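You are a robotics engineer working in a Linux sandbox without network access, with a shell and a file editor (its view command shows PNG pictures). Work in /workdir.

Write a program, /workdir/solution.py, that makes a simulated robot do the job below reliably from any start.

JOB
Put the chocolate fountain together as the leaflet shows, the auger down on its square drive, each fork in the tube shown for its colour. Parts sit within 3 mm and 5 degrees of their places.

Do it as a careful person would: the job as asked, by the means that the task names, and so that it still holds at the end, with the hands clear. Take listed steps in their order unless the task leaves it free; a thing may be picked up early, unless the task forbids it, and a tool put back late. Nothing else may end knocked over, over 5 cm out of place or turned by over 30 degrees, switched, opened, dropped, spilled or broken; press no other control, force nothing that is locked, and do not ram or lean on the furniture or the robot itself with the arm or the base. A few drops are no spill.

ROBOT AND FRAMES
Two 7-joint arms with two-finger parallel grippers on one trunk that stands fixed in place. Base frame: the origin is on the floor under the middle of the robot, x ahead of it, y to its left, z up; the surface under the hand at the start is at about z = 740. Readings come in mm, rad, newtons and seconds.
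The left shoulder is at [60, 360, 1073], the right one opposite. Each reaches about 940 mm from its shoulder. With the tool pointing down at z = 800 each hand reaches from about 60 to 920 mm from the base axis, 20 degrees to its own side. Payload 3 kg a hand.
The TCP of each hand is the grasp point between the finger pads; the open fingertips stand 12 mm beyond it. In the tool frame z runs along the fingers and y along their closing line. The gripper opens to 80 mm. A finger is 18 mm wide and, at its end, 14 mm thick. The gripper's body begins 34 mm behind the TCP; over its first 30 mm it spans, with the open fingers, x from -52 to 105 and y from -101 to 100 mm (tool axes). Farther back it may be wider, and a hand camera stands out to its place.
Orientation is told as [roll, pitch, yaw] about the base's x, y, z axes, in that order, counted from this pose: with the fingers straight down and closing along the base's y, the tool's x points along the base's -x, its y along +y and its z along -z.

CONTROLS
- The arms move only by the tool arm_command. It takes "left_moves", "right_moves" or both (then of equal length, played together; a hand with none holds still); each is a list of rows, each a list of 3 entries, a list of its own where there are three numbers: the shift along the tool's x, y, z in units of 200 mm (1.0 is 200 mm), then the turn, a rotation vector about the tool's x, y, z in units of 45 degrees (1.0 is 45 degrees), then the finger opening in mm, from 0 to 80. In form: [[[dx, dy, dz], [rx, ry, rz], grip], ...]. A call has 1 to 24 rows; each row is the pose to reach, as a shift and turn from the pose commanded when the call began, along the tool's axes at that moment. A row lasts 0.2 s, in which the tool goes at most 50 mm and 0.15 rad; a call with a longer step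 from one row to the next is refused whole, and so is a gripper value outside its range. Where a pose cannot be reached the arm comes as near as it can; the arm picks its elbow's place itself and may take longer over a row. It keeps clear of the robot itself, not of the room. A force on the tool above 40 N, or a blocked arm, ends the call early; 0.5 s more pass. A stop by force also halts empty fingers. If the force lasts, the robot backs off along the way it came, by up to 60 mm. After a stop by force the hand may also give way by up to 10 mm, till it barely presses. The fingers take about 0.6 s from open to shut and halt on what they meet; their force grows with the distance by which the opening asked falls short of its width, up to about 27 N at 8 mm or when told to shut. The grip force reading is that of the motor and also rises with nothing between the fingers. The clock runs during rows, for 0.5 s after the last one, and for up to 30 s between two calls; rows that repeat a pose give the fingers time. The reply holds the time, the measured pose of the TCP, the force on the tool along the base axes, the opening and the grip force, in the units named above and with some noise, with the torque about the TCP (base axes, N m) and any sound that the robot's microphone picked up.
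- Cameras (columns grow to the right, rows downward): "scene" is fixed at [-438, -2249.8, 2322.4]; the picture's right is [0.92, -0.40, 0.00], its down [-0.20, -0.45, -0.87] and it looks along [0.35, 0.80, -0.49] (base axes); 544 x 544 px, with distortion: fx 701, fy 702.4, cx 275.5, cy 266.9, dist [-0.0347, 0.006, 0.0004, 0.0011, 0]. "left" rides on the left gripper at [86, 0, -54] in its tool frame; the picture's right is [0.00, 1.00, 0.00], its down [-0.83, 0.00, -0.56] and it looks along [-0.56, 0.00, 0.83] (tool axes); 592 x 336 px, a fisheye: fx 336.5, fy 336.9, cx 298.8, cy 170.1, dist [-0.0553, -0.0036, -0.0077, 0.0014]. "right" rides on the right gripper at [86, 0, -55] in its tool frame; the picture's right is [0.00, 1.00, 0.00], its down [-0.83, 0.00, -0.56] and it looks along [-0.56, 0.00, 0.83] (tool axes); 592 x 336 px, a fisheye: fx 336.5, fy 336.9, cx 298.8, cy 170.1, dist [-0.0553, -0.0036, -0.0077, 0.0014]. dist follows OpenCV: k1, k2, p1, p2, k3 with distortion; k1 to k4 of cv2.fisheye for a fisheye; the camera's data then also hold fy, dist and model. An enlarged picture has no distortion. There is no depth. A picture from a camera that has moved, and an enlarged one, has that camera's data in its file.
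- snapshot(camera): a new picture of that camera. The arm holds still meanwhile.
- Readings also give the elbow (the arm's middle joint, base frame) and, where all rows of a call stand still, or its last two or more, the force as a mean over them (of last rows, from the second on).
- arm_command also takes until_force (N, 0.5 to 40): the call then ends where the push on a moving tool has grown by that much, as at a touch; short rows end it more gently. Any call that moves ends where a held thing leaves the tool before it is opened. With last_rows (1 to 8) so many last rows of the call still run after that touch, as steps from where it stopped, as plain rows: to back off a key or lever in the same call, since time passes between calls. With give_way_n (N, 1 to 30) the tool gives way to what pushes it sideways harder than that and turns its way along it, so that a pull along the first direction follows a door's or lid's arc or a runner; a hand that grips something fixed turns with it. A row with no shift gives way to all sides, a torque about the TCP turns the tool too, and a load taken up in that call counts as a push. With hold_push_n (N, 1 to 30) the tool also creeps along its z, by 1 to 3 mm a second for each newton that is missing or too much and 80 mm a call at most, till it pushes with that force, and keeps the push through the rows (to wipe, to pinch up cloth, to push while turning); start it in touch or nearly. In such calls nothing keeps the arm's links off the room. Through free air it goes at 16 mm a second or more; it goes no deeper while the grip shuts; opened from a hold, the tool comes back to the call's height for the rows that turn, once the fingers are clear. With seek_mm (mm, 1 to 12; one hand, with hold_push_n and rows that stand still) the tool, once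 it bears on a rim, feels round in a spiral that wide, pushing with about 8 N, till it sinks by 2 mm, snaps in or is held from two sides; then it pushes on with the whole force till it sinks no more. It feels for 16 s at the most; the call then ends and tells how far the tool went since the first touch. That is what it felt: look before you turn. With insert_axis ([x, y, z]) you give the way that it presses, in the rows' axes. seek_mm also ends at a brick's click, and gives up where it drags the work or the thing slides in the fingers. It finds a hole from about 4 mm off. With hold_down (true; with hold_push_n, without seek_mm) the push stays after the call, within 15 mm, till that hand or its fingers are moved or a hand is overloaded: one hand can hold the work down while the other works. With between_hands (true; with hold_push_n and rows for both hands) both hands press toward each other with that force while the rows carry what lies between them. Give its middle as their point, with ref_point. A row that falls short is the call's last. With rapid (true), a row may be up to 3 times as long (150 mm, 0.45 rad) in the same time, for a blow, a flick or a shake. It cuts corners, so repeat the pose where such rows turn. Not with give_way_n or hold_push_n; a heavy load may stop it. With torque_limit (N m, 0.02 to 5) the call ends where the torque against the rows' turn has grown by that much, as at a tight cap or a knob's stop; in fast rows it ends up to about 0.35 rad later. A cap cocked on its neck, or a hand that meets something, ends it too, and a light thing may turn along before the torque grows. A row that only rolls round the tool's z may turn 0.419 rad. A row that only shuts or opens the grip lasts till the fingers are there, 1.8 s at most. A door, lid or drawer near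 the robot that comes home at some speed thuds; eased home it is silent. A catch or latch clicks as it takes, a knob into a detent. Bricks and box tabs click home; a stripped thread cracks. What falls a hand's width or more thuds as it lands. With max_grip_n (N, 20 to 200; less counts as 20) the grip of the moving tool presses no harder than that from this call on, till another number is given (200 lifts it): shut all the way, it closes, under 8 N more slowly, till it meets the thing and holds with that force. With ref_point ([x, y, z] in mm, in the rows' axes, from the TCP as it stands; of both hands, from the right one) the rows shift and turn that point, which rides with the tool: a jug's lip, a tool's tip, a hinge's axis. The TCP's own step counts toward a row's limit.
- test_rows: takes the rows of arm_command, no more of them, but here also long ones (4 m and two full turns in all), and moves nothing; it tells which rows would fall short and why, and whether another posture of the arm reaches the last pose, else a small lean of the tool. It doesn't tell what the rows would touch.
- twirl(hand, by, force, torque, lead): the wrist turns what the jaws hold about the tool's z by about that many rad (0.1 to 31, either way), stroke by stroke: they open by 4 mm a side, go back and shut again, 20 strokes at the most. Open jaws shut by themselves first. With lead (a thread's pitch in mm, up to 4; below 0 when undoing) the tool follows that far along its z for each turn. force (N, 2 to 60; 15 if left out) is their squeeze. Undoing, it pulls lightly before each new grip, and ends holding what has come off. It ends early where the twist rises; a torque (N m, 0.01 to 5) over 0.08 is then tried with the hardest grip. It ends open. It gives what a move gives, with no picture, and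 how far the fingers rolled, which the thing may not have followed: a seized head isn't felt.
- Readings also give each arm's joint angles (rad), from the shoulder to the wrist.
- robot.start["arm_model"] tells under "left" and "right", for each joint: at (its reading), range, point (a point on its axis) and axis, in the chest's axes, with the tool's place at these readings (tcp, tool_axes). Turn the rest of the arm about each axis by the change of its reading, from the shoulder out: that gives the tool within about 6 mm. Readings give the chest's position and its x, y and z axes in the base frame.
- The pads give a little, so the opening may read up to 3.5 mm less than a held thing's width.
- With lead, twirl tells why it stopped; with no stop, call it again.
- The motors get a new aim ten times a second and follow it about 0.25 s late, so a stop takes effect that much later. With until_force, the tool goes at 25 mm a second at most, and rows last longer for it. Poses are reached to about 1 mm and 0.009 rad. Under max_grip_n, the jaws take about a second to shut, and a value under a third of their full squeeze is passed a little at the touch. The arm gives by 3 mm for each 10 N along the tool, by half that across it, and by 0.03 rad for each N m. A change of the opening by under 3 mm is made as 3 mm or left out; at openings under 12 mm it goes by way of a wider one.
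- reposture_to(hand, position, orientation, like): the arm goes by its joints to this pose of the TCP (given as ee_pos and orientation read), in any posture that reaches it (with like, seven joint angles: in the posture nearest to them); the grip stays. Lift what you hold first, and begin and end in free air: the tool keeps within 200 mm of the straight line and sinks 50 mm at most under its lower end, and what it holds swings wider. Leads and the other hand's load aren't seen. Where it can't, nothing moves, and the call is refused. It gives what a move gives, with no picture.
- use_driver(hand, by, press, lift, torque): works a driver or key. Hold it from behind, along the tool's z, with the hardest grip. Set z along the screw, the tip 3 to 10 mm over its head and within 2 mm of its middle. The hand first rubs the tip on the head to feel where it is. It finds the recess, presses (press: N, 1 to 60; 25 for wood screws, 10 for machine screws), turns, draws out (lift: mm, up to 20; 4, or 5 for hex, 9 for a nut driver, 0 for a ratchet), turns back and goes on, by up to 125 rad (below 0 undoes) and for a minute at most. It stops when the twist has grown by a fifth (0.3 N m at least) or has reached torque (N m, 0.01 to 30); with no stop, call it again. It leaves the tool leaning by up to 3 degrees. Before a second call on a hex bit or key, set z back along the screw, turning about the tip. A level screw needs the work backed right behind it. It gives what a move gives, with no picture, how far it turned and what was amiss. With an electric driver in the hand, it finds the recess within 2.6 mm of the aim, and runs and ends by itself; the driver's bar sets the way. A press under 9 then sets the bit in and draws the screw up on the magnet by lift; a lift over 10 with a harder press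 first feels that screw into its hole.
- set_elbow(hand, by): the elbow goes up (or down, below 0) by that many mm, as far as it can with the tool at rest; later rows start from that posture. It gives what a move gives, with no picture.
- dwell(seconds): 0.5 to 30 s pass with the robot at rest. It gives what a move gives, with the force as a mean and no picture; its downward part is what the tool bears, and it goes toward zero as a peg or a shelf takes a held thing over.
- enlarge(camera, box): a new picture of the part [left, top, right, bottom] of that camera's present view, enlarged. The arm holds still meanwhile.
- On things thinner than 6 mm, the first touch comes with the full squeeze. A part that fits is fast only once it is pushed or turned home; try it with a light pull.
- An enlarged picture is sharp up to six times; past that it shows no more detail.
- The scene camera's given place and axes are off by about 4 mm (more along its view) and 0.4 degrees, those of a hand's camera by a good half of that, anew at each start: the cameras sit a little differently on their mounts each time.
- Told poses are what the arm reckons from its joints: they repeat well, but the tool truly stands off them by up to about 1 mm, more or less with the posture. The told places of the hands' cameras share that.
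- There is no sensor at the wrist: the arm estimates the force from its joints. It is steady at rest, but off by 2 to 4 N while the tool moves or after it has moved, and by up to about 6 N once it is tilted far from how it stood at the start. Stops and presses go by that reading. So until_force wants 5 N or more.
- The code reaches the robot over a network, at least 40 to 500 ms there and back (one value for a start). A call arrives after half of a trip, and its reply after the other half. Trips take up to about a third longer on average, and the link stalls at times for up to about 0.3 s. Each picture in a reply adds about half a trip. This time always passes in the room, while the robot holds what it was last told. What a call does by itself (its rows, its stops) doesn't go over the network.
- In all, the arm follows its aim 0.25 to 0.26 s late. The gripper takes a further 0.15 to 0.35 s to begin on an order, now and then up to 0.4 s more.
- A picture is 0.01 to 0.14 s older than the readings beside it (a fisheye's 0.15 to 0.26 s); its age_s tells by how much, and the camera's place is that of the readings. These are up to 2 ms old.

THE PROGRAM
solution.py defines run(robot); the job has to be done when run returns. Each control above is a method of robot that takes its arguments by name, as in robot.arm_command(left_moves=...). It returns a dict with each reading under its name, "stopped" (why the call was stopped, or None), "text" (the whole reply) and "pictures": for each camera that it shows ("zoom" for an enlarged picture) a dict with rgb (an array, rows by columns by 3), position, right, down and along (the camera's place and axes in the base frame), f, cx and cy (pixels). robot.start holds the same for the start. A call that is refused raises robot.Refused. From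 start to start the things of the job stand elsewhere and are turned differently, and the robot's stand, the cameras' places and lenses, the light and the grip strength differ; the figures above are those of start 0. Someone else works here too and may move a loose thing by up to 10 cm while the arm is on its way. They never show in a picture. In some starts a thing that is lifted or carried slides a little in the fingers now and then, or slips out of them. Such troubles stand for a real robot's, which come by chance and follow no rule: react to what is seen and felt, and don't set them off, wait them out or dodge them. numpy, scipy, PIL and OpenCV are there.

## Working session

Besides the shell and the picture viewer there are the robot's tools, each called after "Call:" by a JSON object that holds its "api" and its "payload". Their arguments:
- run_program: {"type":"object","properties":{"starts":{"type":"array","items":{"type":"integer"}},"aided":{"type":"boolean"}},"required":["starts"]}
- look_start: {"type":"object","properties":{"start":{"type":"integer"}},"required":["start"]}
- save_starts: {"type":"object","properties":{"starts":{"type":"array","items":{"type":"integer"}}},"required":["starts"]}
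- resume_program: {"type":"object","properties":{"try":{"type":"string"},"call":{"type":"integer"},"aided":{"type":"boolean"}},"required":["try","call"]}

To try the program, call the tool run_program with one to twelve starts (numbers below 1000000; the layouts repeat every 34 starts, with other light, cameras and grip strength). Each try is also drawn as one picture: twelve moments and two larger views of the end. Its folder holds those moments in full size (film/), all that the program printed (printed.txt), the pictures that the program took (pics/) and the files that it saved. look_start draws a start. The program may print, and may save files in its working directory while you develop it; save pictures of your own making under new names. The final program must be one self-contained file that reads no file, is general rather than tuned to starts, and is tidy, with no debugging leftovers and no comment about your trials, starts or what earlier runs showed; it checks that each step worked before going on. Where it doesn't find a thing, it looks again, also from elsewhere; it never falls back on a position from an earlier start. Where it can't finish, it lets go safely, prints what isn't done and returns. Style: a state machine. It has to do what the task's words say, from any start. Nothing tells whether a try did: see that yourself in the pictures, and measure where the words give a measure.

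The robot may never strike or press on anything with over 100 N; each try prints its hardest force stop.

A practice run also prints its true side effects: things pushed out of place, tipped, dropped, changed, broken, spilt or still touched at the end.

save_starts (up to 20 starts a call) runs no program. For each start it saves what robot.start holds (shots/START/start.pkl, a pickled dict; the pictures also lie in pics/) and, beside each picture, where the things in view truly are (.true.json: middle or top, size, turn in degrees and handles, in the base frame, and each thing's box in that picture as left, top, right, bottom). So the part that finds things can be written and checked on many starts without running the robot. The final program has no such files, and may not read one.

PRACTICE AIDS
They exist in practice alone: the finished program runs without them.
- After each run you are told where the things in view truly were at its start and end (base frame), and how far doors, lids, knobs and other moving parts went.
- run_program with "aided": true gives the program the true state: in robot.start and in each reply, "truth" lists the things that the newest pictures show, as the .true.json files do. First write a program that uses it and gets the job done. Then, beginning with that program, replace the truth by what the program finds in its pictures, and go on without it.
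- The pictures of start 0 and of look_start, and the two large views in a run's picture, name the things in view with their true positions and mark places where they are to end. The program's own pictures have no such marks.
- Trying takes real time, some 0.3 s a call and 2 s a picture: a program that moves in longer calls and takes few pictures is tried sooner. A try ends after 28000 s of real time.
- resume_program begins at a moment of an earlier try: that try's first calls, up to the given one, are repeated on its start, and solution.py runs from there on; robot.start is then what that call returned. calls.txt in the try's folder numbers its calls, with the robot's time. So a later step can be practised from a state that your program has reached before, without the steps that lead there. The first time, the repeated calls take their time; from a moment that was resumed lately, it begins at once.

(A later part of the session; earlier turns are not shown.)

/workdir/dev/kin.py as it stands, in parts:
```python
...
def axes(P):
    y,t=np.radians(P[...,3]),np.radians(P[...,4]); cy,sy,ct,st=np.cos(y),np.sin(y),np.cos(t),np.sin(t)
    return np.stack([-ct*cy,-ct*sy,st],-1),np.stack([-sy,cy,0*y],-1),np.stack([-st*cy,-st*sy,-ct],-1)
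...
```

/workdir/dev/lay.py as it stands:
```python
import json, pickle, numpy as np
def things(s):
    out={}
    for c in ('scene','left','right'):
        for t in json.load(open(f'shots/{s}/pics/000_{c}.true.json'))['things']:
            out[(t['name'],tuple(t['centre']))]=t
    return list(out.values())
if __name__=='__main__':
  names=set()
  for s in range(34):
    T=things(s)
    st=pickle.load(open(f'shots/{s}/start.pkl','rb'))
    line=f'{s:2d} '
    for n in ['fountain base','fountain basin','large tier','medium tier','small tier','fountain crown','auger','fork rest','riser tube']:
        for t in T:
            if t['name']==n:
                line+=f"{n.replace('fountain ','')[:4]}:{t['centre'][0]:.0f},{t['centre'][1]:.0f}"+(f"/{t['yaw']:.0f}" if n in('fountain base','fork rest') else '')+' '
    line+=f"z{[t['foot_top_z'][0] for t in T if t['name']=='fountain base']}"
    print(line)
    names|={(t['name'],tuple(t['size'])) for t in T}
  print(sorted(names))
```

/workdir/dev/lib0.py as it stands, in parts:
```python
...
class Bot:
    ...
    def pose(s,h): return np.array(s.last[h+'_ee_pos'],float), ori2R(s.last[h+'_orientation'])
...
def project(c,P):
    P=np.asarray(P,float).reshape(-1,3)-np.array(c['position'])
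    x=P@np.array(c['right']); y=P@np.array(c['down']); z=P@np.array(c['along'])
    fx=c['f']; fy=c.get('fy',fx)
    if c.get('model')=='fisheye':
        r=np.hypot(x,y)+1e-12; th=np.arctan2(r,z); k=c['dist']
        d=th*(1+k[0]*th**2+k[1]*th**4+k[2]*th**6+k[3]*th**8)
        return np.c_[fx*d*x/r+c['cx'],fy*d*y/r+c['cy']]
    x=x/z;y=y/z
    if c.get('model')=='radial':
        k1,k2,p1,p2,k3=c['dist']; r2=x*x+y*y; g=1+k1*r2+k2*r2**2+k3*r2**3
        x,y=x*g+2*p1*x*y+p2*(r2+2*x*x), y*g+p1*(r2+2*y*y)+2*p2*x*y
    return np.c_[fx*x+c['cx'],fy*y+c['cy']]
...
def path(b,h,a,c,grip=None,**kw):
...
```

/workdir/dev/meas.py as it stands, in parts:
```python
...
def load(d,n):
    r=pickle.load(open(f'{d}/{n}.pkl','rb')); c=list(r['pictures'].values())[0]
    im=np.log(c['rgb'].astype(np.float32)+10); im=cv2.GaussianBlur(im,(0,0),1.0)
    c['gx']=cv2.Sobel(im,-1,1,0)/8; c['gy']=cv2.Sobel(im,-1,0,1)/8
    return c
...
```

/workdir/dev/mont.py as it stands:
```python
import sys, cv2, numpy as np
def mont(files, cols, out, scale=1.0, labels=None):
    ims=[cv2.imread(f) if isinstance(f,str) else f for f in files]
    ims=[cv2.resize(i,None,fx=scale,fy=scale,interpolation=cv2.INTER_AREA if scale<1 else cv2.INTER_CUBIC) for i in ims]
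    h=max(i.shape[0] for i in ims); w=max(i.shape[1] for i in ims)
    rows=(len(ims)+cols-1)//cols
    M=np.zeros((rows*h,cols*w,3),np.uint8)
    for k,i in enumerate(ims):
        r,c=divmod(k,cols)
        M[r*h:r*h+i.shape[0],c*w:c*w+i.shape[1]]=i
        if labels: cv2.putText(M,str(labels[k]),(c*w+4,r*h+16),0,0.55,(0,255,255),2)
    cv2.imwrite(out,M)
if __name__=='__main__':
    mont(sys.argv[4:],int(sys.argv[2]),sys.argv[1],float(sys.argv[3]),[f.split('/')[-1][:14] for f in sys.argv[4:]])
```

```bash
cd /workdir; mkdir -p src; cat > dev/mos.py <<'E'
import sys,pickle,glob; sys.path.insert(0,'dev')
from mont import mont
from lib0 import project
import numpy as np,cv2
ims=[]
for f in sorted(glob.glob('runs/00[89]*/survey.pkl'))[:4]:
    o,T=pickle.load(open(f,'rb'))
    X,Y=np.meshgrid(np.arange(1200,200,-2.),np.arange(800,-600,-2.),indexing='ij')
    P=np.stack([X,Y,0*X+740],-1)
    best=np.full(X.shape,1e9); M=np.zeros(X.shape+(3,),np.uint8)
    for h,k,c,p in o:
        if k!='snap': continue
        m=project(c,P).reshape(X.shape+(2,)).astype(np.float32)
        im=cv2.remap(np.ascontiguousarray(c['rgb'][...,::-1]),m[...,0],m[...,1],cv2.INTER_LINEAR)
        ok=(m[...,0]>2)&(m[...,0]<589)&(m[...,1]>2)&(m[...,1]<333)&~((m[...,1]>240)&(abs(abs(m[...,0]-298)-170)<65))
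        d=np.where(ok,np.linalg.norm(P-c['position'],axis=-1),1e9); s=d<best; M[s]=im[s]; best[s]=d[s]
    for a in range(200,1200,100): cv2.putText(M,str(a),(0,(1200-a)//2),0,.4,(0,255,255)); M[(1200-a)//2-1,::6]=(0,255,255)
    for a in range(-500,800,100): cv2.putText(M,str(a),((800-a)//2,495),0,.4,(0,255,255)); M[::6,(800-a)//2]=(0,255,255)
    ims.append(M)
mont(ims,2,'v/a.png',1.2,[f[5:16] for f in sorted(glob.glob('runs/00[89]*/survey.pkl'))])
E
python3 dev/mos.py
```

```text
(no output)
```

View /workdir/v/a.png

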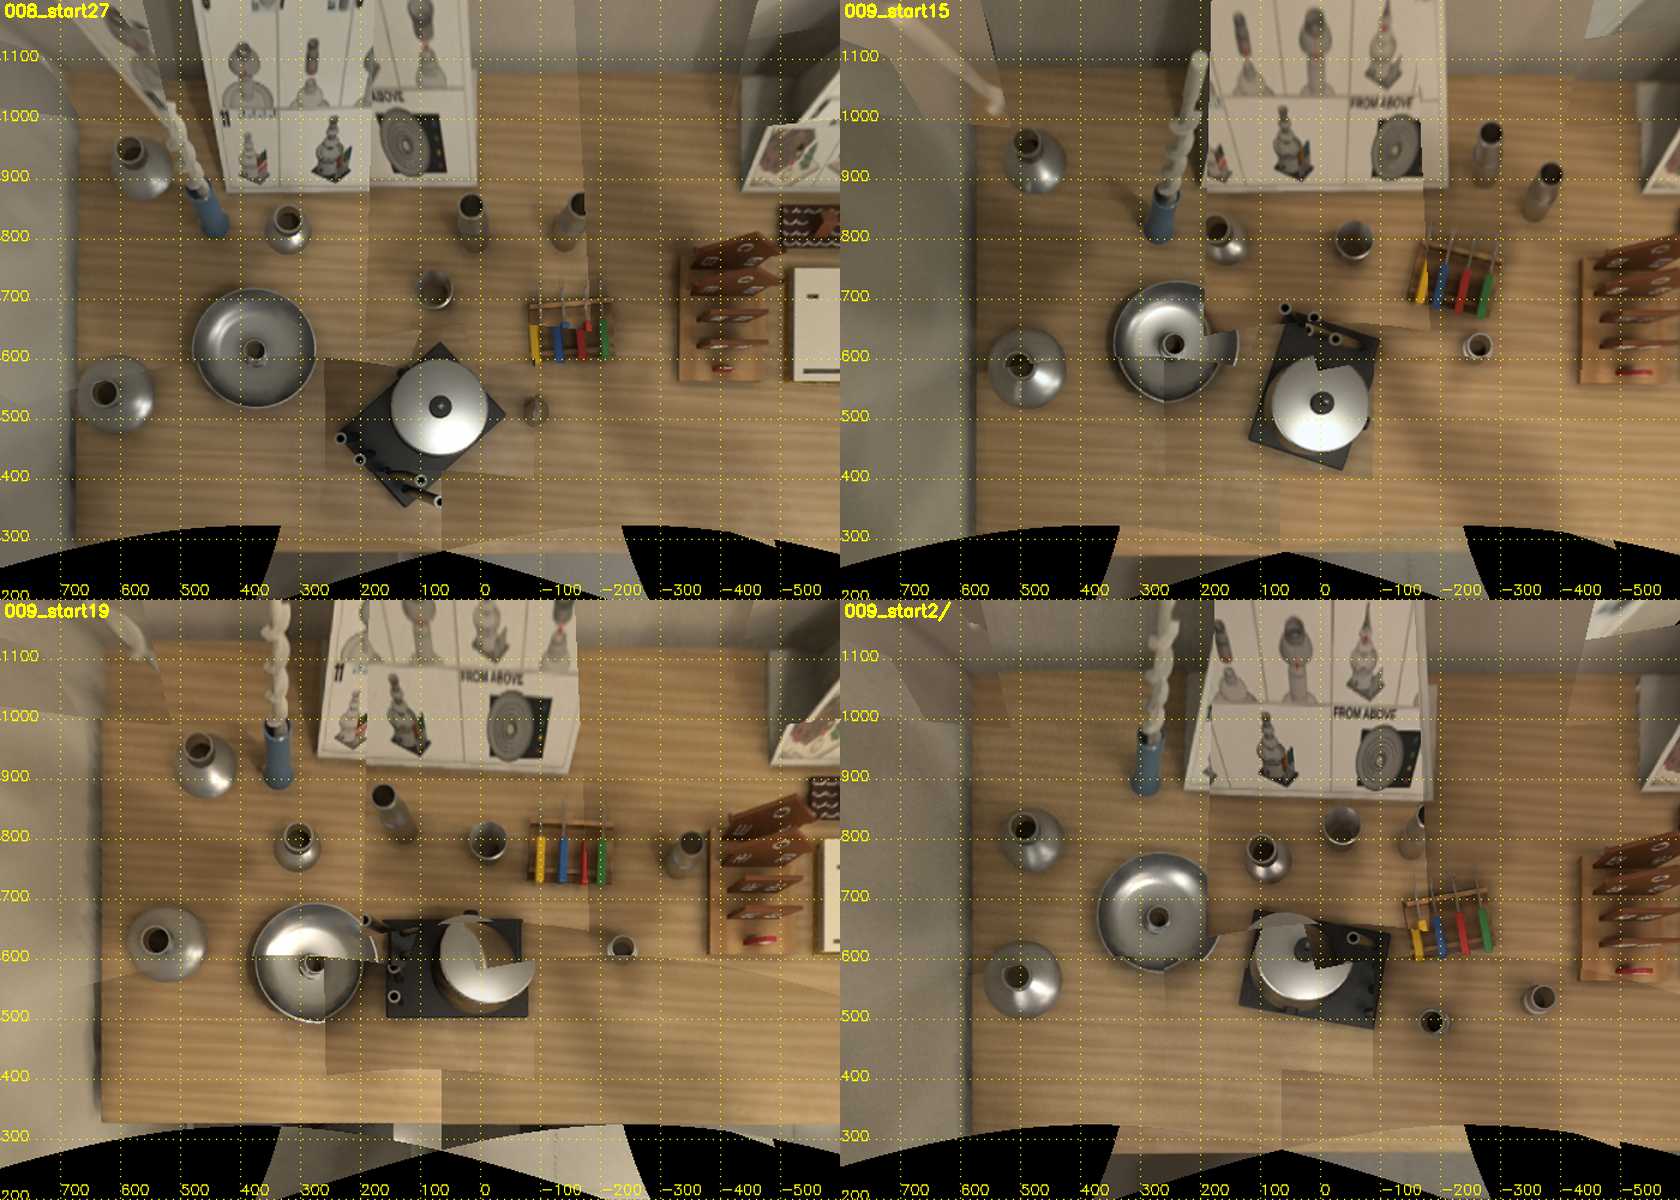

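```bash
cd /workdir; cat > src/a_head.py <<'E'
"""Assembles the chocolate fountain of the leaflet with two arms.

Lengths are in mm and angles in degrees. A pose is [x, y, z, yaw, pitch] of the TCP: the fingers
always close along a level line, yaw is the heading from the hand's camera to the TCP (it is not
wrapped, so it also tells how far the wrist is wound), and a positive pitch raises the camera.
"""
import itertools
from collections import namedtuple

import cv2
import numpy as np
from scipy.optimize import least_squares
from scipy.spatial.transform import Rotation

HANDS = ("left", "right")
OTHER = {"left": "right", "right": "left"}
SIDE = {"left": 1.0, "right": -1.0}
UP = np.array([0.0, 0.0, 1.0])
TABLE = 740.0

# ------------------------------------------------------------------------------------- the kit

# Heights count from a part's foot. bore and rim: radii of its flat top ring; width: what the fingers
# close on, grip below its top; rise: from the top of the part beneath to its own top once seated;
# body: (radius, from, to) of the cylinders that enclose it; rings: (radius, height) of its edges.
Kind = namedtuple("Kind", "height bore rim width grip rise body rings")
KINDS = {
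    "basin": Kind(30.0, 15.0, 17.2, 36.4, 4.0, 15.0, ((75, 0, 15), (95, 15, 40)), ((93.2, 40), (93.2, 40), (15, 30))),
    "riser": Kind(69.0, 15.0, 17.2, 36.4, 10.0, 54.5, ((23, 0, 69),), ((15, 69), (15, 69), (22.5, 40))),
    "large": Kind(36.0, 19.15, 22.55, 45.0, -1.0, -14.5, ((66, 0, 12), (54, 12, 23), (23, 23, 36)), ((19.2, 36), (66, 0))),
    "medium": Kind(34.0, 19.15, 22.55, 45.0, -1.0, -14.5, ((53, 0, 11), (44, 11, 22), (23, 22, 34)), ((19.2, 34), (53, 0))),
    "small": Kind(33.0, 19.15, 22.55, 45.0, -1.0, -14.5, ((40, 0, 21), (23, 21, 33)), ((19.2, 33), (40, 0))),
    "crown": Kind(33.0, 27.35, 29.05, 58.0, 2.0, 18.5, ((23, 0, 20), (29, 20, 33)), ((28.3, 33),)),
    "auger": Kind(205.0, 0.0, 7.0, 14.0, 10.0, 0.0, ((14, 0, 170), (7, 170, 205)), ()),
    "pot": Kind(75.0, 16.0, 18.6, 0.0, 0.0, 0.0, ((26, 0, 15), (19, 15, 75)), ((17, 75), (26, 2))),
    "base": Kind(100.0, 0.0, 15.0, 0.0, 0.0, 0.0, ((75, 0, 85), (15, 85, 115)), ((15, 97), (65, 85))),
}
TIERS = ("large", "medium", "small")
TUBE_PLACES = np.array([[123.0, y] for y in (55.5, 18.5, -18.5, -55.5)])
TUBE_TOP, TUBE_BORE, TUBE_RIM = 94.0, 4.95, 8.0
COLOURS = ("red", "yellow", "green", "blue")
FORK_LENGTH, HANDLE_LENGTH, HANDLE_WIDTH = 144.0, 70.0, 13.0
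E
cat > src/b_geom.py <<'E'


# ------------------------------------------------------------------------------------ geometry

def norm(v):
    return np.linalg.norm(v, axis=-1)


def unit(v):
    return v / np.maximum(norm(v), 1e-9)[..., None]


def dot(a, b):
    return (a * b).sum(-1)


def wrap(angle, period=360.0):
    return (angle + period / 2) % period - period / 2


def heading(yaw):
    a = np.radians(yaw)
    return np.stack([np.cos(a), np.sin(a), 0 * a], -1)


def bearing(v):
    return np.degrees(np.arctan2(v[..., 1], v[..., 0]))


def turned(yaw):
    return Rotation.from_euler("z", yaw, degrees=True).as_matrix()


def tool_axes(pose):
    """The tool's x, y and z as columns, for one pose or many."""
    ahead, pitch = heading(pose[..., 3]), np.radians(pose[..., 4])[..., None]
    return np.stack([UP * np.sin(pitch) - ahead * np.cos(pitch), heading(pose[..., 3] + 90),
                     -UP * np.cos(pitch) - ahead * np.sin(pitch)], -1)


def shifted(pose, shift):
    return pose + np.r_[shift, 0.0, 0.0]


def circle(radius, height=0.0, count=72):
    """Points on a level circle and the directions along it."""
    angles = np.arange(count) * 360.0 / count
    return radius * heading(angles) + height * UP, heading(angles + 90)


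def segment(a, b, count=16):
    a, b = np.asarray(a, float), np.asarray(b, float)
    return np.linspace(a, b, count), np.tile(unit(b - a), (count, 1))


def joined(*wires):
    return tuple(np.concatenate(part) for part in zip(*wires))
E
cat > src/c_view.py <<'E'


# ------------------------------------------------------------------------------------ pictures

class View:
    """A picture of a hand's camera. mount: the camera's shift and turn from where it is told to be."""

    def __init__(self, picture, tcp, axes, opening, mount):
        self.picture, self.tcp, self.tool = picture, tcp, axes
        self.rgb = np.asarray(picture["rgb"])
        self.focal = np.array([picture["f"], picture.get("fy", picture["f"])])
        self.centre = np.array([picture["cx"], picture["cy"]])
        self.remount(mount)
        self.log = np.log(cv2.GaussianBlur(self.rgb.astype(np.float32), (0, 0), 0.7) + 8)
        self.open = self._beside_fingers(opening)

    def remount(self, mount):
        told = np.array([self.picture[k] for k in ("right", "down", "along")], float).T
        self.place = np.asarray(self.picture["position"], float) + told @ mount[:3]
        self.axes = told @ Rotation.from_rotvec(np.radians(mount[3:])).as_matrix()

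    def project(self, points):
        p = (points - self.place) @ self.axes
        if self.picture.get("model") != "fisheye":
            return p[..., :2] / np.maximum(p[..., 2:], 1.0) * self.focal + self.centre
        off = norm(p[..., :2])[..., None] + 1e-9
        angle = np.minimum(np.arctan2(off, p[..., 2:]), 1.3)
        k, a = self.picture["dist"], angle * angle
        return angle * (1 + a * (k[0] + a * (k[1] + a * (k[2] + a * k[3])))) * p[..., :2] / off * self.focal + self.centre

    def ray(self, pixels):
        """Directions through pixels of an enlarged picture."""
        p = (np.asarray(pixels, float) - self.centre) / self.focal
        return unit(np.concatenate([p, np.ones_like(p[..., :1])], -1) @ self.axes.T)

    def scale(self, point):
        """Pixels per mm at a point."""
        return self.focal[0] / norm(point - self.place)

    @staticmethod
    def read(image, pixels):
        pixels = np.asarray(pixels, np.float32)
        grid = pixels.reshape(-1, pixels.shape[-2], 2)
        values = cv2.remap(image, grid, None, cv2.INTER_LINEAR, borderMode=cv2.BORDER_REPLICATE)
        return values.reshape(pixels.shape[:-1] + image.shape[2:])

    def sees(self, pixels):
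        return self.read(self.open, pixels) > 0.99

    def _beside_fingers(self, opening):
        mask = np.zeros(self.rgb.shape[:2], np.float32)
        mask[2:-2, 2:-2] = 1
        sections = ((13, -1, 15), (-11, -1, 16), (-24, 7, 27), (-40, 7, 27))
        for side in (-1, 1):
            for pair in zip(sections, sections[1:]):
                corners = np.array([[x, side * (opening / 2 + y), z] for z, *ys in pair for y in ys for x in (-11, 11)])
                outline = np.clip(self.project(self.tcp + corners @ self.tool.T), -2e4, 2e4).astype(np.int32)
                cv2.fillConvexPoly(mask, cv2.convexHull(outline), 0.0)
        return mask


def features(log):
    """Brightness, warmth (red over blue) and greenness of a picture in log colours."""
    mix = np.array([[0.35, 1.5, -0.75], [0.45, 0.0, 1.5], [0.2, -1.5, -0.75]], np.float32)
    return log @ mix


def colour_of(log):
    """For each fork colour, how strongly a pixel shows it."""
    r, g, b = np.moveaxis(log, -1, 0)
    return {"red": r - np.maximum(g, b) - 0.45 - 1.5 * np.maximum(g - b - 0.2, 0),
            "yellow": np.minimum(g - b - 0.85, 0.55 - (r - g)),
            "green": g - np.maximum(r, b) - 0.15,
            "blue": np.minimum(b - r - 0.35, b - g - 0.1)}


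class Plan:
    """Several views laid on level planes: rows run along x and columns along y."""

    def __init__(self, views, low, high, step):
        self.views, self.low, self.step = views, np.asarray(low, float), step
        self.grid = np.stack(np.meshgrid(*(np.arange(a, b, step) for a, b in zip(low, high)), indexing="ij"), -1)
        self.fields = {}

    def layers(self, height):
        points = np.concatenate([self.grid, np.full(self.grid.shape[:2] + (1,), TABLE + height)], -1)
        for view in self.views:
            pixels = view.project(points).astype(np.float32)
            steep = (view.place[2] - TABLE - height) / norm(points - view.place)
            yield view.read(view.log, pixels), (view.sees(pixels) * np.maximum(steep - 0.4, 0)).astype(np.float32)

    def field(self, height):
        """Edges at this height, as doubled directions of length up to 1, and how well each place is seen."""
        if height not in self.fields:
            edges = seen = 0
            for log, weight in self.layers(height):
                image = features(log)
                gx, gy = (cv2.Sobel(image, -1, *order) / 8 for order in ((0, 1), (1, 0)))
                t = np.stack([dot(gx, gx) - dot(gy, gy), 2 * dot(gx, gy)], -1)
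                edges = edges + t * (weight / (norm(t) + 0.05 ** 2))[..., None]
                seen = seen + weight
            self.fields[height] = edges, seen
        return self.fields[height]

    def ring(self, radius, height):
        """For each place, how much of a ring about it shows as an edge."""
        edges, seen = self.field(height)
        reach = int(radius / self.step) + 3
        x, y = np.mgrid[-reach:reach + 1, -reach:reach + 1] * self.step
        band = np.exp(-0.5 * ((np.hypot(x, y) - radius) / (0.7 * self.step)) ** 2).astype(np.float32)
        band /= band.sum()
        angle = 2 * np.arctan2(y, x)

        def summed(image, kernel):
            return cv2.filter2D(image, -1, kernel.astype(np.float32), borderType=cv2.BORDER_CONSTANT)
        return (summed(edges[..., 0], band * np.cos(angle)) + summed(edges[..., 1], band * np.sin(angle))) / (summed(seen, band) + 0.12)

    def score(self, kind):
        return np.mean([self.ring(*ring) for ring in KINDS[kind].rings], 0)

    def share(self, height, test):
        """For each place, the share of the views in which test(log colours) holds."""
        hits = seen = 0
        for log, weight in self.layers(height):
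            hits, seen = hits + weight * test(log), seen + weight
        return hits / (seen + 0.02)

    def at(self, image, points):
        return View.read(image.astype(np.float32), ((points[..., :2] - self.low) / self.step)[..., ::-1])

    def peak(self, image):
        index = np.unravel_index(np.argmax(image), image.shape)
        return self.grid[index], float(image[index])

    def within(self, point, radius):
        return norm(self.grid - point[:2]) < radius
E
cat > dev/common.py <<'E'
import sys,pickle,glob,time,os; sys.path.insert(0,'/workdir/dev')
from mont import mont
import numpy as np,cv2
def src(names=None):
    return ''.join(open(f).read() for f in sorted(glob.glob('/workdir/src/*.py')) if names is None or os.path.basename(f)[0] in names)
NAMES={'fountain base':'base','fountain basin':'basin','riser tube':'riser','large tier':'large','medium tier':'medium','small tier':'small','fountain crown':'crown','auger':'auger','narrow pot':'pot','dipping fork':'fork','fork rest':'rest','leaflet':'leaflet'}
def truth(T):
    out={}
    for t in T:
        k=NAMES.get(t['name'])
        if k is None: continue
        c=np.array(t['centre'],float)
        if k=='base': c[:2]-=32*np.array([np.cos(np.radians(t['yaw'])),np.sin(np.radians(t['yaw']))])
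        out.setdefault(k,[]).append(np.r_[c,t['yaw']])
    return out
E
cat > dev/t1.py <<'E'
from common import *
exec(src('abc'))
for f in sorted(glob.glob('runs/00[89]*/survey.pkl')):
    o,T=pickle.load(open(f,'rb')); T=truth(T)
    t0=time.time()
    V=[View(c,p[0],p[1],80,np.zeros(6)) for h,k,c,p in o if k=='snap']
    pl=Plan(V,(250,-520),(1100,740),1.5)
    line=f[5:16]
    for k in ['base','basin','pot','large','medium','small','crown','riser']:
        S=pl.score(k); tr=[]; F=S.copy()
        for t in T[k]:
            m=pl.within(t,8); p,s=pl.peak(S*m); tr.append(f'{s:.2f}/{norm(p-t[:2]):.0f}'); F[pl.within(t,25)]=0
        p,s=pl.peak(F); near=min((norm(p-t[:2]),kk) for kk in T for t in T[kk])
        line+=f" {k[:3]} {','.join(tr)} !{s:.2f}{near[1][:3] if near[0]<40 else ''}"
    print(line, round(time.time()-t0,1))
im=[np.ascontiguousarray((v.rgb*(0.5+0.5*v.open[...,None])).astype(np.uint8)[::-1,::-1,::-1]) for v in V[:2]]
mont(im,2,'v/a.png')
E
python3 dev/t1.py
```

```text
008_start27 bas 0.66/5 !0.44lar bas 0.72/5 !0.23bas pot 0.39/7 !0.38ris lar 0.68/8 !0.29sma med 0.39/8 !0.38lar sma 0.47/6 !0.39lar cro 0.66/3 !0.34sma ris 0.50/3,0.64/1,0.57/2 !0.49lar 7.2
009_start15 bas 0.68/2 !0.31lar bas 0.70/3 !0.22bas pot 0.43/4 !0.43ris lar 0.66/6 !0.34sma med 0.44/7 !0.40lar sma 0.54/5 !0.35lar cro 0.65/4 !0.37sma ris 0.50/4,0.70/4,0.52/5 !0.30med 7.3
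009_start19 bas 0.70/4 !0.32bas bas 0.79/1 !0.29lar pot 0.43/3 !0.46ris lar 0.74/3 !0.36sma med 0.48/4 !0.41lar sma 0.61/1 !0.43lar cro 0.69/3 !0.36 ris 0.58/2,0.71/4,0.63/4 !0.36sma 7.4
009_start2/ bas 0.69/1 !0.30lar bas 0.78/0 !0.25sma pot 0.45/3 !0.53ris lar 0.70/1 !0.38sma med 0.61/3 !0.41sma sma 0.64/0 !0.37med cro 0.68/1 !0.38sma ris 0.63/1,0.72/2,0.73/1 !0.34lar 7.0
009_start22 bas 0.53/3 !0.31bas bas 0.69/2 !0.20bas pot 0.42/2 !0.43ris lar 0.53/3 !0.30sma med 0.40/7 !0.33sma sma 0.54/0 !0.28cro cro 0.65/2 !0.35sma ris 0.54/1,0.57/0,0.65/1 !0.35bas 7.1
009_start25 bas 0.64/2 !0.30lar bas 0.80/2 !0.26lar pot 0.51/3 !0.51ris lar 0.71/3 !0.41sma med 0.56/3 !0.46lar sma 0.52/0 !0.38lar cro 0.69/0 !0.36med ris 0.52/1,0.66/2,0.54/4 !0.38lar 6.8
009_start30 bas 0.60/2 !0.32bas bas 0.78/2 !0.27lar pot 0.47/2 !0.42ris lar 0.71/3 !0.37sma med 0.49/3 !0.43lar sma 0.62/1 !0.41lar cro 0.68/1 !0.33sma ris 0.64/1,0.71/1,0.72/2 !0.40bas 6.4
009_start7/ bas 0.70/2 !0.30lar bas 0.76/1 !0.24bas pot 0.49/2 !0.30ris lar 0.72/2 !0.35sma med 0.47/7 !0.40lar sma 0.57/2 !0.33lar cro 0.65/1 !0.33med ris 0.58/1,0.47/8,0.45/8 !0.36lar 6.4
009_start8/ bas 0.46/5 !0.26 bas 0.60/3 !0.21bas pot 0.38/6 !0.37ris lar 0.50/4 !0.32med med 0.48/6 !0.32sma sma 0.51/6 !0.33med cro 0.46/7 !0.33med ris 0.61/6,0.47/6,0.50/8 !0.26med 6.8
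```

```bash
cd /workdir; cat > src/f_space.py <<'E'


# ------------------------------------------------------------------------------------ free space

def hand_balls(opening):
    """Balls (x, y, z, radius) in the tool's axes that enclose a hand with its camera."""
    balls = [(x, y, -45, 12) for x in (-11, 11) for y in np.linspace(-93, 93, 9)]
    balls += [(0, y, z, 31) for z in (-68, -100) for y in np.linspace(-78, 78, 5)]
    balls += [(-38, 0, z, 22) for z in (-56, -76)] + [(95, 0, -68, 21), (65, 0, -85, 12), (40, 0, -92, 16)]
    balls += [(0, 0, -135, 50), (0, -62, -130, 38), (0, 62, -130, 38)] + [(0, 0, z, 50) for z in (-180, -220, -262)]
    for side in (-1, 1):
        balls += [(0, side * (opening / 2 + 7), 3, 9), (0, side * (opening / 2 + 16), -20, 11)]
    return np.array(balls, float)


def arm_state(hand, poses):
    """Balls around forearm and wrist, and by how much (mm or degrees) the joints stay off their limits."""
    shoulder = np.array([60.0, 360.0 * SIDE[hand], 1073.0])
    x, y, z = np.moveaxis(tool_axes(poses), -1, 0)
    flange = poses[:, :3] - 207 * z
    out = unit(flange - shoulder)
    for _ in range(7):
        wrist = flange - 88 * out
        span, line = norm(wrist - shoulder), unit(wrist - shoulder)
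        above = unit(UP - line * line[:, 2:])
        d = np.clip(span, 100, 719)[:, None]
        bend = np.arccos((392.8 ** 2 + d * d - 326.6 ** 2) / (2 * 392.8 * d)) + 0.2116
        fore = np.cos(bend) * line - np.sin(bend) * above
        out = unit(fore - z * dot(fore, z)[:, None])
    pivot, level = np.cross(z, out), np.cross(line, above)
    twist = np.degrees(np.arccos(np.clip(dot(level, pivot), -1, 1)))
    flex = np.degrees(np.arccos(np.clip(dot(fore, z), -1, 1)))
    plain = bearing(line) - poses[:, 3]
    roll = SIDE[hand] * (plain + wrap(np.degrees(np.arctan2(dot(out, y), -dot(out, x))) - plain))
    slack = np.min([708 - span, span - 250, 145 - twist, flex - 18, 165 - flex, 204 - roll, roll + 114], 0)
    layout = np.array([(0, -5, 54), (0, 40, 52), (0, 85, 54), (60, 102, 32), (100, 100, 30), (140, 90, 34),
                       (185, 45, 52), (235, 0, 60), (300, 0, 62), (384, 0, 85)], float)
    centres = wrist[:, None] - layout[:, :1] * fore[:, None] + layout[:, 1:2] * SIDE[hand] * pivot[:, None]
    return centres, layout[:, 2], slack


def robot_balls(hand, poses, balls):
    centres, radii, slack = arm_state(hand, poses)
    placed = poses[:, None, :3] + np.einsum("nij,mj->nmi", tool_axes(poses), balls[:, :3])
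    return np.concatenate([placed, centres], 1), np.r_[balls[:, 3], radii], slack


def body_balls(kind):
    """Balls along the edges of an upright part, counted from the middle of its top."""
    balls = []
    for radius, low, high in KINDS[kind].body:
        size = min(7.0, (high - low) / 2)
        for z in np.linspace(low + size, high - size, 1 + int((high - low) / 30)):
            ring = circle(radius - size, z - KINDS[kind].height, 1 + int((radius - size) / 4))[0]
            balls += [np.r_[point, size] for point in ring]
    return np.array(balls)


def cylinders(kind, top):
    foot = top[2] - KINDS[kind].height
    return [(top[0], top[1], radius, foot + low, foot + high) for radius, low, high in KINDS[kind].body]


class Space:
    """What the arms must keep off: upright cylinders, boxes, the other arm, the room and strange things."""

    def __init__(self, posts, boxes, balls, room):
        self.posts = np.array(posts, np.float32).reshape(-1, 5)
        self.boxes, self.balls, self.room = boxes, balls, room

    def distance(self, points):
        points = points.astype(np.float32)
        x, y, z = np.moveaxis(points, -1, 0)
        d = self.room.distance(x, y, z)
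        for px, py, radius, low, high in self.posts:
            a, b = np.hypot(x - px, y - py) - radius, np.maximum(low - z, z - high)
            d = np.minimum(d, np.hypot(np.maximum(a, 0), np.maximum(b, 0)) + np.minimum(np.maximum(a, b), 0))
        for centre, axes, half in self.boxes:
            q = np.abs((points - centre) @ axes) - half
            d = np.minimum(d, norm(np.maximum(q, 0)) + np.minimum(q.max(-1), 0))
        for px, py, pz, radius in self.balls:
            d = np.minimum(d, np.sqrt((x - px) ** 2 + (y - py) ** 2 + (z - pz) ** 2) - radius)
        return d

    def check(self, hand, poses, balls):
        """For each pose, the room around the arm and the slack of its joints."""
        poses = np.asarray(poses, float)
        centres, radii, slack = robot_balls(hand, poses.reshape(-1, 5), balls)
        return (self.distance(centres) - radii).min(1).reshape(poses.shape[:-1]), slack.reshape(poses.shape[:-1])

    def merit(self, hand, poses, balls, enough=25.0):
        """How good each pose is: the room around it, less a toll near the joints' limits."""
        room, slack = self.check(hand, poses, balls)
        return np.where(slack < 0, -500.0 + slack, np.minimum(room, enough) - 0.3 * np.maximum(20 - slack, 0))

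    def route(self, hand, start, goal, balls, margin):
        """The shortest chain of straight moves from start to goal over raised places, or None."""
        nodes = [start, goal]
        for end, lift in itertools.product((start, goal), (45, 100, 170, 250, 330, 410)):
            nodes.append(drawn_in(hand, shifted(end, lift * UP)))
        for end, x, y, z in itertools.product((start, goal), (430, 600), (100, 330), (1120, 1270)):
            nodes.append(np.r_[x, y * SIDE[hand], z, end[3:]])
        nodes = np.array(nodes)
        room, slack = self.check(hand, nodes, balls)

        def free(i, j):
            poses = np.linspace(nodes[i], nodes[j], int(effort(nodes[j] - nodes[i]) / 12) + 2)
            wanted = np.minimum(margin, np.minimum(room[0] + 0.2 * effort(poses - start),
                                                   room[1] + 0.2 * effort(poses - goal)) - 2)
            have, joints = self.check(hand, poses, balls)
            return (have >= wanted).all() and joints.min() >= min(0.0, slack[0] - 2)

        cost = effort(nodes[:, None] - nodes[None]) + 15
        usable = (room >= min(margin, room[:2].min())) & (slack >= 0)
        cost[:, 2:][:, ~usable[2:]] = np.inf
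        proven = set()
        while True:
            before = dijkstra(np.where(np.isfinite(cost), cost, 0), indices=0, return_predecessors=True)[1]
            if before[1] < 0:
                return None
            chain = [1]
            while chain[0]:
                chain.insert(0, before[chain[0]])
            for leg in zip(chain, chain[1:]):
                if leg not in proven and not free(*leg):
                    cost[leg] = np.inf
                    break
                proven.add(leg)
            else:
                return list(nodes[chain[1:]])


def effort(change):
    """The length of a move, with a turn counted as the way of the hand's far corners."""
    return np.hypot(norm(change[..., :3]), 2.0 * norm(change[..., 3:]))


def drawn_in(hand, pose):
    """The pose, moved toward its shoulder as far as the arm's reach asks for."""
    inward = unit(np.array([60.0, 360.0 * SIDE[hand], pose[2]]) - pose[:3])
    options = pose + np.arange(0, 300, 15)[:, None] * np.r_[inward, 0, 0]
    return options[np.argmax(arm_state(hand, options)[2] > 10)]


class Room:
    """The table with the walls behind it and the things on it that are no part of the job."""

    STRANGE_HEIGHT = 112.0

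    def __init__(self, near=np.inf, far=1100.0, left=700.0, plan=None, strange=None):
        self.near, self.far, self.left, self.plan = near, far, left, plan
        if plan is not None:
            self.gaps = cv2.distanceTransform((~strange).astype(np.uint8), cv2.DIST_L2, 5) * plan.step

    def distance(self, x, y, z):
        shelf = np.hypot(np.maximum(self.far - 260 - x, 0), np.maximum(TABLE + 480 - z, 0))
        d = np.min([z - TABLE + 8, self.far - x, self.left - y, shelf], 0)
        if self.plan is not None:
            gap = self.plan.at(self.gaps, np.stack([x, y], -1))
            d = np.minimum(d, np.hypot(gap, np.maximum(z - TABLE - self.STRANGE_HEIGHT, 0)))
        return d
E
sed -i 's/^from scipy.optimize import least_squares/from scipy.optimize import least_squares\nfrom scipy.sparse.csgraph import dijkstra/' src/a_head.py
cat > dev/t2.py <<'E'
from common import *
from lay import things
exec(src('abcf'))
YAWS=np.arange(-270,271,10.); PIT=(0,8,15,20,25,30,35)
def merits(sp,h,tcp,lifts,balls,pit):
    P=np.zeros((len(YAWS),len(lifts),5)); P[...,:3]=tcp; P[...,2]+=lifts; P[...,3]=YAWS[:,None]; P[...,4]=pit
    return sp.merit(h,P,balls).min(1)
for s in range(34):
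    TT=things(s); T=truth(TT)
    sh=np.zeros(2)
    for t in TT:
        if t['name'] in('door slab','side wall','gable wall'): sh=np.array(t['centre'][:2])-[{'d':581,'s':623,'g':707}[t['name'][0]],-495]
    if abs(sh[0])>60: sh[0]=0
    room=Room(275+sh[0],1075+sh[0],580+sh[1])
    lean=np.radians(27); ax=np.array([[np.sin(lean),0,np.cos(lean)],[0,1,0],[np.cos(lean),0,-np.sin(lean)]]).T
    boxes=[(np.array([880+sh[0],25+sh[1],740])+ax@[150,0,60],ax,np.array([150,230,60])),(np.array([670+sh[0],-495+sh[1],790]),np.eye(3),np.array([90,65,56]))]
    parts=[[k,np.r_[t[:2],740+KINDS[k].height+(8 if k=='auger' else 0)]] for k in ('basin','riser','large','medium','small','crown','auger') for t in T[k]]
    b=T['base'][0]; fixed=cylinders('base',np.r_[b[:2],840])+cylinders('pot',np.r_[T['auger'][0][:2],815])
    tubes=[b[:2]+turned(b[3])[:2,:2]@p for p in TUBE_PLACES]
    fixed+=[(*p,8,740,834) for p in tubes]
    top=np.r_[b[:2],840]; line=f'{s:2d}'
    for k in ('basin','riser','large','riser','medium','riser','small','auger','crown'):
        K=KINDS[k]; seat=top+K.rise*UP if k!='auger' else np.r_[b[:2],1045]
        opts=[]
        for i,(kk,p) in enumerate(parts):
            if kk!=k: continue
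            sp=Space(fixed+[c for j,q in enumerate(parts) if j!=i for c in cylinders(*q)],boxes,[],room)
            for h in HANDS:
                if norm(p[:2]-[60,360*SIDE[h]])>950: continue
                for pit in PIT:
                    m=merits(sp,h,p-K.grip*UP,np.array([0,35,70 if k!='auger' else 90]),hand_balls(K.width+20),pit)
                    m2=merits(sp,h,seat-K.grip*UP,np.array([0,60] if k!='auger' else [0,100,200]),hand_balls(K.width+20)[:-4],pit)
                    opts.append((min(m.max(),m2.max()+8)-0.15*pit,m.max(),m2.max(),i,h,pit,YAWS[m.argmax()]))
        if k=='riser':
            be={}
            for o in opts: be[o[3]]=max(be.get(o[3],o),o)
            o=max(be.values(),key=lambda o:-norm(parts[o[3]][1][:2]-b[:2]))
        else: o=max(opts)
        line+=f" {k[:2]} {o[4][0]}{o[5]} {o[1]:.0f}/{o[2]:.0f}"+('*' if min(o[1:3])<10 else '')
        parts.pop(o[3]); fixed+=cylinders(k,seat)
        if k!='auger': top=seat
    sp=Space(fixed,boxes,[],room); line+=' |'
    for t in tubes:
        r=[]
        for h in HANDS:
            ys=np.array([b[3]+180+d+360*n for n in(-2,-1,0,1) for d in (-30,-15,0,15,30)])
            P=np.zeros((len(ys),2,5)); P[...,:2]=t; P[...,2]=[898,990]; P[...,3]=ys[:,None]
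            r.append(max(-99,sp.merit(h,P,hand_balls(20)).min(1).max()))
        line+=f' {r[0]:.0f},{r[1]:.0f}'
    print(line)
E
time python3 dev/t2.py
```

```text
 0 ba r0 22/25 ri r0 22/25 la l15 22/15 ri l8 25/25 me l15 20/15 ri r15 25/25 sm l8 23/18 au l8 25/20 cr l35 22/-2* | 25,25 25,25 25,25 25,25
 1 ba l8 22/25 ri l8 25/25 la l8 22/18 ri r25 25/25 me l0 14/20 ri r30 21/25 sm l0 25/20 au l30 25/25 cr r30 3/-6* | 25,22 25,23 25,24 25,20
 2 ba l8 22/25 ri l0 25/25 la l0 20/20 ri r0 25/25 me l0 25/20 ri r15 25/25 sm l15 25/15 au l35 -8/25* cr r35 18/-2* | 22,25 25,25 25,25 25,25
 3 ba l15 22/25 ri r8 25/25 la l35 14/9* ri r20 25/25 me l0 25/20 ri r0 25/25 sm l8 25/18 au l15 25/25 cr r35 8/-2* | 24,25 25,25 25,25 25,25
 4 ba l8 22/25 ri r0 25/25 la l8 23/18 ri r0 25/25 me l0 25/20 ri r15 25/25 sm l0 23/20 au l35 6/25* cr r35 -10/-2* | 24,25 25,25 25,25 25,25
 5 ba l15 22/25 ri l8 25/25 la l15 24/15 ri r0 25/25 me l0 24/20 ri r20 25/25 sm l0 25/20 au l35 21/25 cr r35 25/-2* | 25,24 24,24 23,24 23,25
 6 ba l8 22/25 ri l0 25/25 la l20 24/13 ri r8 25/25 me l35 12/9* ri r35 19/25 sm l0 22/20 au l35 22/25 cr l30 -19/-6* | 9,16 12,6 15,7 18,20
 7 ba l15 22/25 ri l0 25/24 la l15 22/15 ri r35 -507/25* me l35 -15/9* ri r25 -6/25* sm l0 23/20 au l35 22/25 cr r35 18/-2* | 24,23 23,23 23,23 23,24
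 8 ba l8 22/25 ri l8 -3/25* la l8 25/18 ri r0 25/25 me l15 25/15 ri r20 25/25 sm l8 12/18 au l15 25/25 cr r35 -511/-2* | 22,25 25,25 25,25 25,25
 9 ba l15 22/25 ri r25 25/25 la l35 -41/9* ri r0 24/25 me l0 -55/20* ri l0 25/25 sm l0 25/20 au l35 22/25 cr l35 25/-2* | 25,25 24,25 24,25 23,25
10 ba r0 22/25 ri l0 25/25 la l15 24/15 ri r20 25/25 me l0 24/20 ri r0 25/25 sm l0 25/20 au l0 25/25 cr r35 25/-2* | 25,24 25,24 25,24 24,25
11 ba l8 21/25 ri r0 23/25 la l8 22/18 ri r20 25/25 me l8 25/18 ri r0 25/25 sm l8 19/18 au l30 25/25 cr l25 -38/-10* | 25,25 25,25 25,25 25,25
12 ba l15 22/25 ri r0 25/25 la l35 6/9* ri r8 25/25 me l0 21/20 ri r8 25/25 sm l8 25/18 au l30 25/25 cr r35 25/-2* | 25,25 25,25 25,25 25,25
13 ba r8 21/25 ri r0 25/25 la l35 22/9* ri r25 15/25 me l35 1/9* ri r0 25/25 sm l0 25/20 au l0 25/25 cr l35 25/-2* | 25,24 24,25 24,25 24,25
14 ba l8 22/25 ri r0 25/25 la l15 23/15 ri r0 25/25 me l0 -5/20* ri r35 -515/25* sm l0 21/20 au l30 25/25 cr l35 13/-2* | 24,25 24,25 23,25 23,25
15 ba l8 22/25 ri r8 25/25 la l0 20/20 ri r25 19/25 me l35 -1/9* ri r8 25/25 sm l0 25/20 au l30 25/25 cr r35 25/-2* | 8,14 12,6 15,9 18,25
16 ba r8 22/25 ri r15 25/25 la l15 25/15 ri r20 25/25 me l35 -13/9* ri r0 25/25 sm l0 25/20 au l15 25/25 cr r35 25/-2* | 20,25 24,25 23,25 22,25
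17 ba r8 22/25 ri r0 22/25 la l8 25/18 ri r15 25/25 me l20 23/13 ri r15 25/25 sm l0 24/20 au l0 25/25 cr l35 4/-2* | 9,15 12,6 14,9 18,24
18 ba r8 22/25 ri r0 25/25 la l8 22/18 ri l0 25/25 me l15 21/15 ri r15 25/25 sm l0 25/20 au l8 25/25 cr l35 24/-2* | 8,16 12,6 15,8 18,22
19 ba l15 22/25 ri r8 25/25 la l8 25/18 ri l8 25/25 me l30 -9/10* ri r20 25/25 sm l0 25/20 au l35 19/25 cr r35 11/-2* | 24,21 25,22 25,23 25,20
20 ba l15 22/25 ri r15 25/25 la l8 25/18 ri r20 25/25 me l30 22/10* ri r20 24/25 sm l0 25/20 au l20 25/25 cr r35 25/-2* | 20,25 24,25 24,25 23,24
21 ba l15 22/25 ri r0 25/25 la l15 23/15 ri r0 25/25 me l0 24/20 ri r35 -12/25* sm l0 25/20 au l35 10/25* cr l35 25/-2* | 25,24 24,24 24,24 23,25
22 ba l15 22/25 ri l0 25/25 la l35 -20/9* ri l0 25/25 me l15 -9/15* ri r30 19/25 sm l0 25/20 au l0 25/25 cr r35 25/-2* | 25,24 24,24 23,25 23,25
23 ba l15 22/25 ri r8 25/25 la l0 20/20 ri r0 24/25 me l0 25/20 ri r15 25/25 sm l0 20/20 au l35 -8/25* cr r35 -33/-2* | 25,25 25,25 25,25 24,25
24 ba l8 22/25 ri l0 25/25 la l8 22/18 ri r0 24/25 me l0 25/20 ri r35 -516/25* sm l0 19/20 au l35 12/25 cr l35 -14/-2* | 20,25 23,25 22,25 22,25
25 ba r0 22/25 ri l0 25/25 la l15 23/15 ri l0 25/25 me l8 24/18 ri r25 -16/25* sm l8 25/18 au l8 25/25 cr r30 6/-6* | 25,23 25,24 25,24 24,25
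26 ba l8 22/25 ri r0 25/25 la l35 -5/9* ri l8 25/25 me l35 -509/9* ri r15 25/25 sm l0 25/20 au l35 15/25 cr l35 24/-2* | 24,25 23,25 23,25 23,25
27 ba l8 21/25 ri l20 25/25 la l35 14/9* ri l15 24/25 me l35 -517/9* ri r8 25/25 sm l0 25/20 au l35 21/25 cr l35 25/-2* | 23,25 23,25 23,25 23,25
28 ba l8 22/25 ri r0 25/25 la l0 18/20 ri r0 25/25 me l30 19/10* ri r20 25/25 sm l0 25/20 au l35 22/25 cr r35 1/-2* | -99,25 22,25 22,25 21,25
29 ba r15 22/25 ri l8 25/25 la l15 21/15 ri r15 25/25 me l15 25/15 ri r35 24/25 sm l0 25/20 au l0 25/25 cr l35 25/-2* | 10,21 6,12 12,6 18,7
30 ba r0 22/25 ri l25 17/25 la l35 -4/9* ri r0 25/25 me l8 -0/18* ri r8 25/25 sm l0 25/20 au l0 25/25 cr l20 -8/-14* | 22,25 25,25 25,25 25,25
31 ba r0 22/25 ri r15 12/25 la l15 24/15 ri r8 22/25 me l20 20/13 ri r20 25/25 sm l0 25/20 au l25 25/25 cr r35 23/-2* | 8,19 6,12 10,9 -99,6
32 ba r8 22/25 ri r0 25/25 la l35 16/9* ri r0 25/25 me l35 -7/9* ri r0 24/25 sm l8 25/18 au l35 24/25 cr l35 12/-2* | 21,25 25,25 25,25 24,25
33 ba l15 22/25 ri r0 25/25 la l35 5/9* ri r0 25/25 me l35 3/9* ri r30 7/25* sm l0 25/20 au l8 25/25 cr r35 25/-2* | 24,25 25,14 15,14 7,17
real	0m37.773s
user	0m36.989s
sys	0m0.868s
```

```bash
cd /workdir; sed -i 's/slack = np.min(\[708 - span/slack = np.min([714 - span/' src/f_space.py; sed -i 's/(("23, 0, 69"),)/X/; s/"riser": Kind(69.0, 15.0, 17.2, 36.4, 10.0, 54.5, ((23, 0, 69),)/"riser": Kind(69.0, 15.0, 17.2, 36.4, 10.0, 54.5, ((23, 0, 40), (19, 40, 69))/' src/a_head.py
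cat > dev/t2.py <<'E'
from common import *
from lay import things
exec(src('abcf'))
YAWS=np.arange(-270,271,7.5); PIT=(0,10,17,24,30,36,42,48)
def merits(sp,h,tcp,lifts,backs,balls,pit):
    P=np.zeros((len(YAWS),len(lifts),5)); P[...,:3]=tcp; P[...,2]+=lifts; P[...,3]=YAWS[:,None]; P[...,4]=pit
    P[...,:3]-=tool_axes(P)[...,2]*np.array(backs)[:,None]
    return sp.merit(h,P,balls).min(1)
def why(sp,h,P,balls):
    c,r,sl=robot_balls(h,P[None],balls); d=sp.distance(c)[0]-r; i=d.argmin()
    return f'[ball{i-len(r)} d{d[i]:.0f} sl{sl[0]:.0f} at {c[0,i].round()}]'
SH={9:(0,100),14:(0,50),22:(-50,50),26:(0,50),30:(0,50)}
for s in range(34):
    TT=things(s); T=truth(TT)
    sh=np.array(SH.get(s,(0,0)))
    for t in TT:
        if t['name'] in('door slab','side wall','gable wall'): sh=np.array(t['centre'][:2])-[{'d':581,'s':623,'g':707}[t['name'][0]],-495]
    if abs(sh[0])>60: sh[0]=0
    room=Room(275+sh[0],1085+sh[0],585+sh[1])
    lean=np.radians(27); ax=np.array([[np.sin(lean),0,np.cos(lean)],[0,1,0],[np.cos(lean),0,-np.sin(lean)]]).T
    boxes=[(np.array([880+sh[0],30+sh[1],740])+ax@[150,0,60],ax,np.array([150,210,60])),(np.array([670+sh[0],-495+sh[1],790]),np.eye(3),np.array([90,65,56]))]
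    parts=[[k,np.r_[t[:2],740+KINDS[k].height+(8 if k=='auger' else 0)]] for k in ('basin','riser','large','medium','small','crown','auger') for t in T[k]]
    b=T['base'][0]; fixed=cylinders('base',np.r_[b[:2],840])+cylinders('pot',np.r_[T['auger'][0][:2],815])
    tubes=[b[:2]+turned(b[3])[:2,:2]@p for p in TUBE_PLACES]
    fixed+=[(*p,8,740,834) for p in tubes]
    top=np.r_[b[:2],840]; line=f'{s:2d}'
    for k in ('basin','riser','large','riser','medium','riser','small','auger','crown'):
        K=KINDS[k]; seat=top+K.rise*UP if k!='auger' else np.r_[b[:2],1045]
        opts=[]
        for i,(kk,p) in enumerate(parts):
            if kk!=k or k=='basin': continue
            sp=Space(fixed+[c for j,q in enumerate(parts) if j!=i for c in cylinders(*q)],boxes,[],room)
            for h in HANDS:
                if norm(p[:2]-[60,360*SIDE[h]])>950: continue
                for pit in PIT:
                    m=merits(sp,h,p-K.grip*UP,np.array([0,0,0 if k!='auger' else 75]),[0,60,0],hand_balls(K.width+20),pit)
                    m2=merits(sp,h,seat-K.grip*UP,np.array([0,40] if k!='auger' else [0,100,200]),[0],hand_balls(K.width+20)[:-4],pit)
                    opts.append((min(m.max(),m2.max()+8)-0.15*pit,m.max(),m2.max(),i,h,pit,YAWS[m.argmax()],sp))
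        if k=='basin': parts.pop(0); fixed+=cylinders(k,seat); top=seat; continue
        if k=='riser':
            be={}
            for o in opts: be[o[3]]=max(be.get(o[3],o),o,key=lambda o:o[0])
            o=max(be.values(),key=lambda o:-norm(parts[o[3]][1][:2]-b[:2]))
        else: o=max(opts,key=lambda o:o[0])
        if min(o[1:3])<10: line+=f" {k[:3]}{parts[o[3]][1][:2]} {o[4][0]}{o[5]},{o[6]:.0f} {o[1]:.0f}/{o[2]:.0f}"+why(o[7],o[4],np.r_[parts[o[3]][1]-K.grip*UP,o[6],o[5]],hand_balls(K.width+20))
        parts.pop(o[3]); fixed+=cylinders(k,seat)
        if k=='riser': top=seat
    sp=Space(fixed,boxes,[],room); rr=[]
    for t in tubes:
        r=[]
        for h in HANDS:
            ys=np.array([b[3]+180+d+360*n for n in(-2,-1,0,1) for d in (-30,-15,0,15,30)])
            P=np.zeros((len(ys),2,5)); P[...,:2]=t; P[...,2]=[898,990]; P[...,3]=ys[:,None]
            r.append(max(-99,sp.merit(h,P,hand_balls(20)).min(1).max()))
        rr.append(round(max(r)))
    print(line, rr if min(rr)<12 else '')
E
time python3 dev/t2.py
```

```text
 0 
 1 
 2 
 3 cro[807. -43.] r30,-105 9/22[ball-45 d10 sl17 at [889. -98. 804.]] 
 4 cro[786.  10.] r48,-90 8/22[ball-35 d9 sl15 at [708. -41. 817.]] 
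 5 
 6 cro[802.  26.] r48,-98 -11/22[ball-44 d-8 sl10 at [706.  12. 809.]] 
 7 ris[ 922. -145.] r42,172 -500/25[ball-13 d-42 sl0 at [915. -99. 814.]] med[916. 502.] l42,165 -7/11[ball-8 d3 sl1 at [782. 423. 955.]] 
 8 ris[802.  53.] l10,-150 -5/25[ball-35 d-3 sl15 at [753. 115. 866.]] cro[ 938. -240.] r48,165 -501/22[ball-44 d-31 sl-1 at [ 937. -143.  809.]] 
 9 
10 
11 cro[815.  51.] l48,90 -22/22[ball-36 d-18 sl6 at [722.  77. 809.]] 
12 
13 med[853. 524.] l36,-120 7/11[ball-23 d8 sl18 at [871. 556. 886.]] 
14 ris[ 946. -218.] r42,172 -505/25[ball-44 d-17 sl-5 at [ 936. -123.  840.]] 
15 
16 med[915. 472.] l36,-150 -8/11[ball-8 d-3 sl5 at [716. 376. 871.]] 
17 cro[799.  16.] l36,98 8/23[ball-36 d8 sl21 at [705.  21. 814.]] 
18 
19 
20 
21 
22 
23 cro[806.  19.] r48,-98 -15/22[ball-30 d-11 sl9 at [719. -44. 838.]] 
24 ris[ 953. -264.] r48,165 -504/25[ball-53 d-27 sl-4 at [ 938. -164.  821.]] cro[817.  42.] l36,98 -8/23[ball-53 d-6 sl13 at [905.  89. 801.]] 
25 
26 med[933. 505.] l48,165 -13/11[ball-30 d4 sl1 at [881. 600. 842.]] 
27 med[928. 569.] l48,-150 -505/11[ball-18 d-6 sl-5 at [875. 467. 862.]] 
28 
29 
30 cro[816. 142.] l17,90 -6/22[ball-53 d-6 sl20 at [909. 166. 811.]] 
31 [17, 12, 11, 6]
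32 med[883. 505.] l30,-150 -8/12[ball-8 d-3 sl4 at [703. 398. 893.]] 
33 med[854. 522.] l36,-120 9/11[ball-15 d10 sl18 at [777. 389. 987.]] ris[ 879. -175.] r30,172 8/25[ball-14 d12 sl6 at [ 885. -140.  796.]] 
real	0m57.297s
user	0m54.973s
sys	0m2.375s
```

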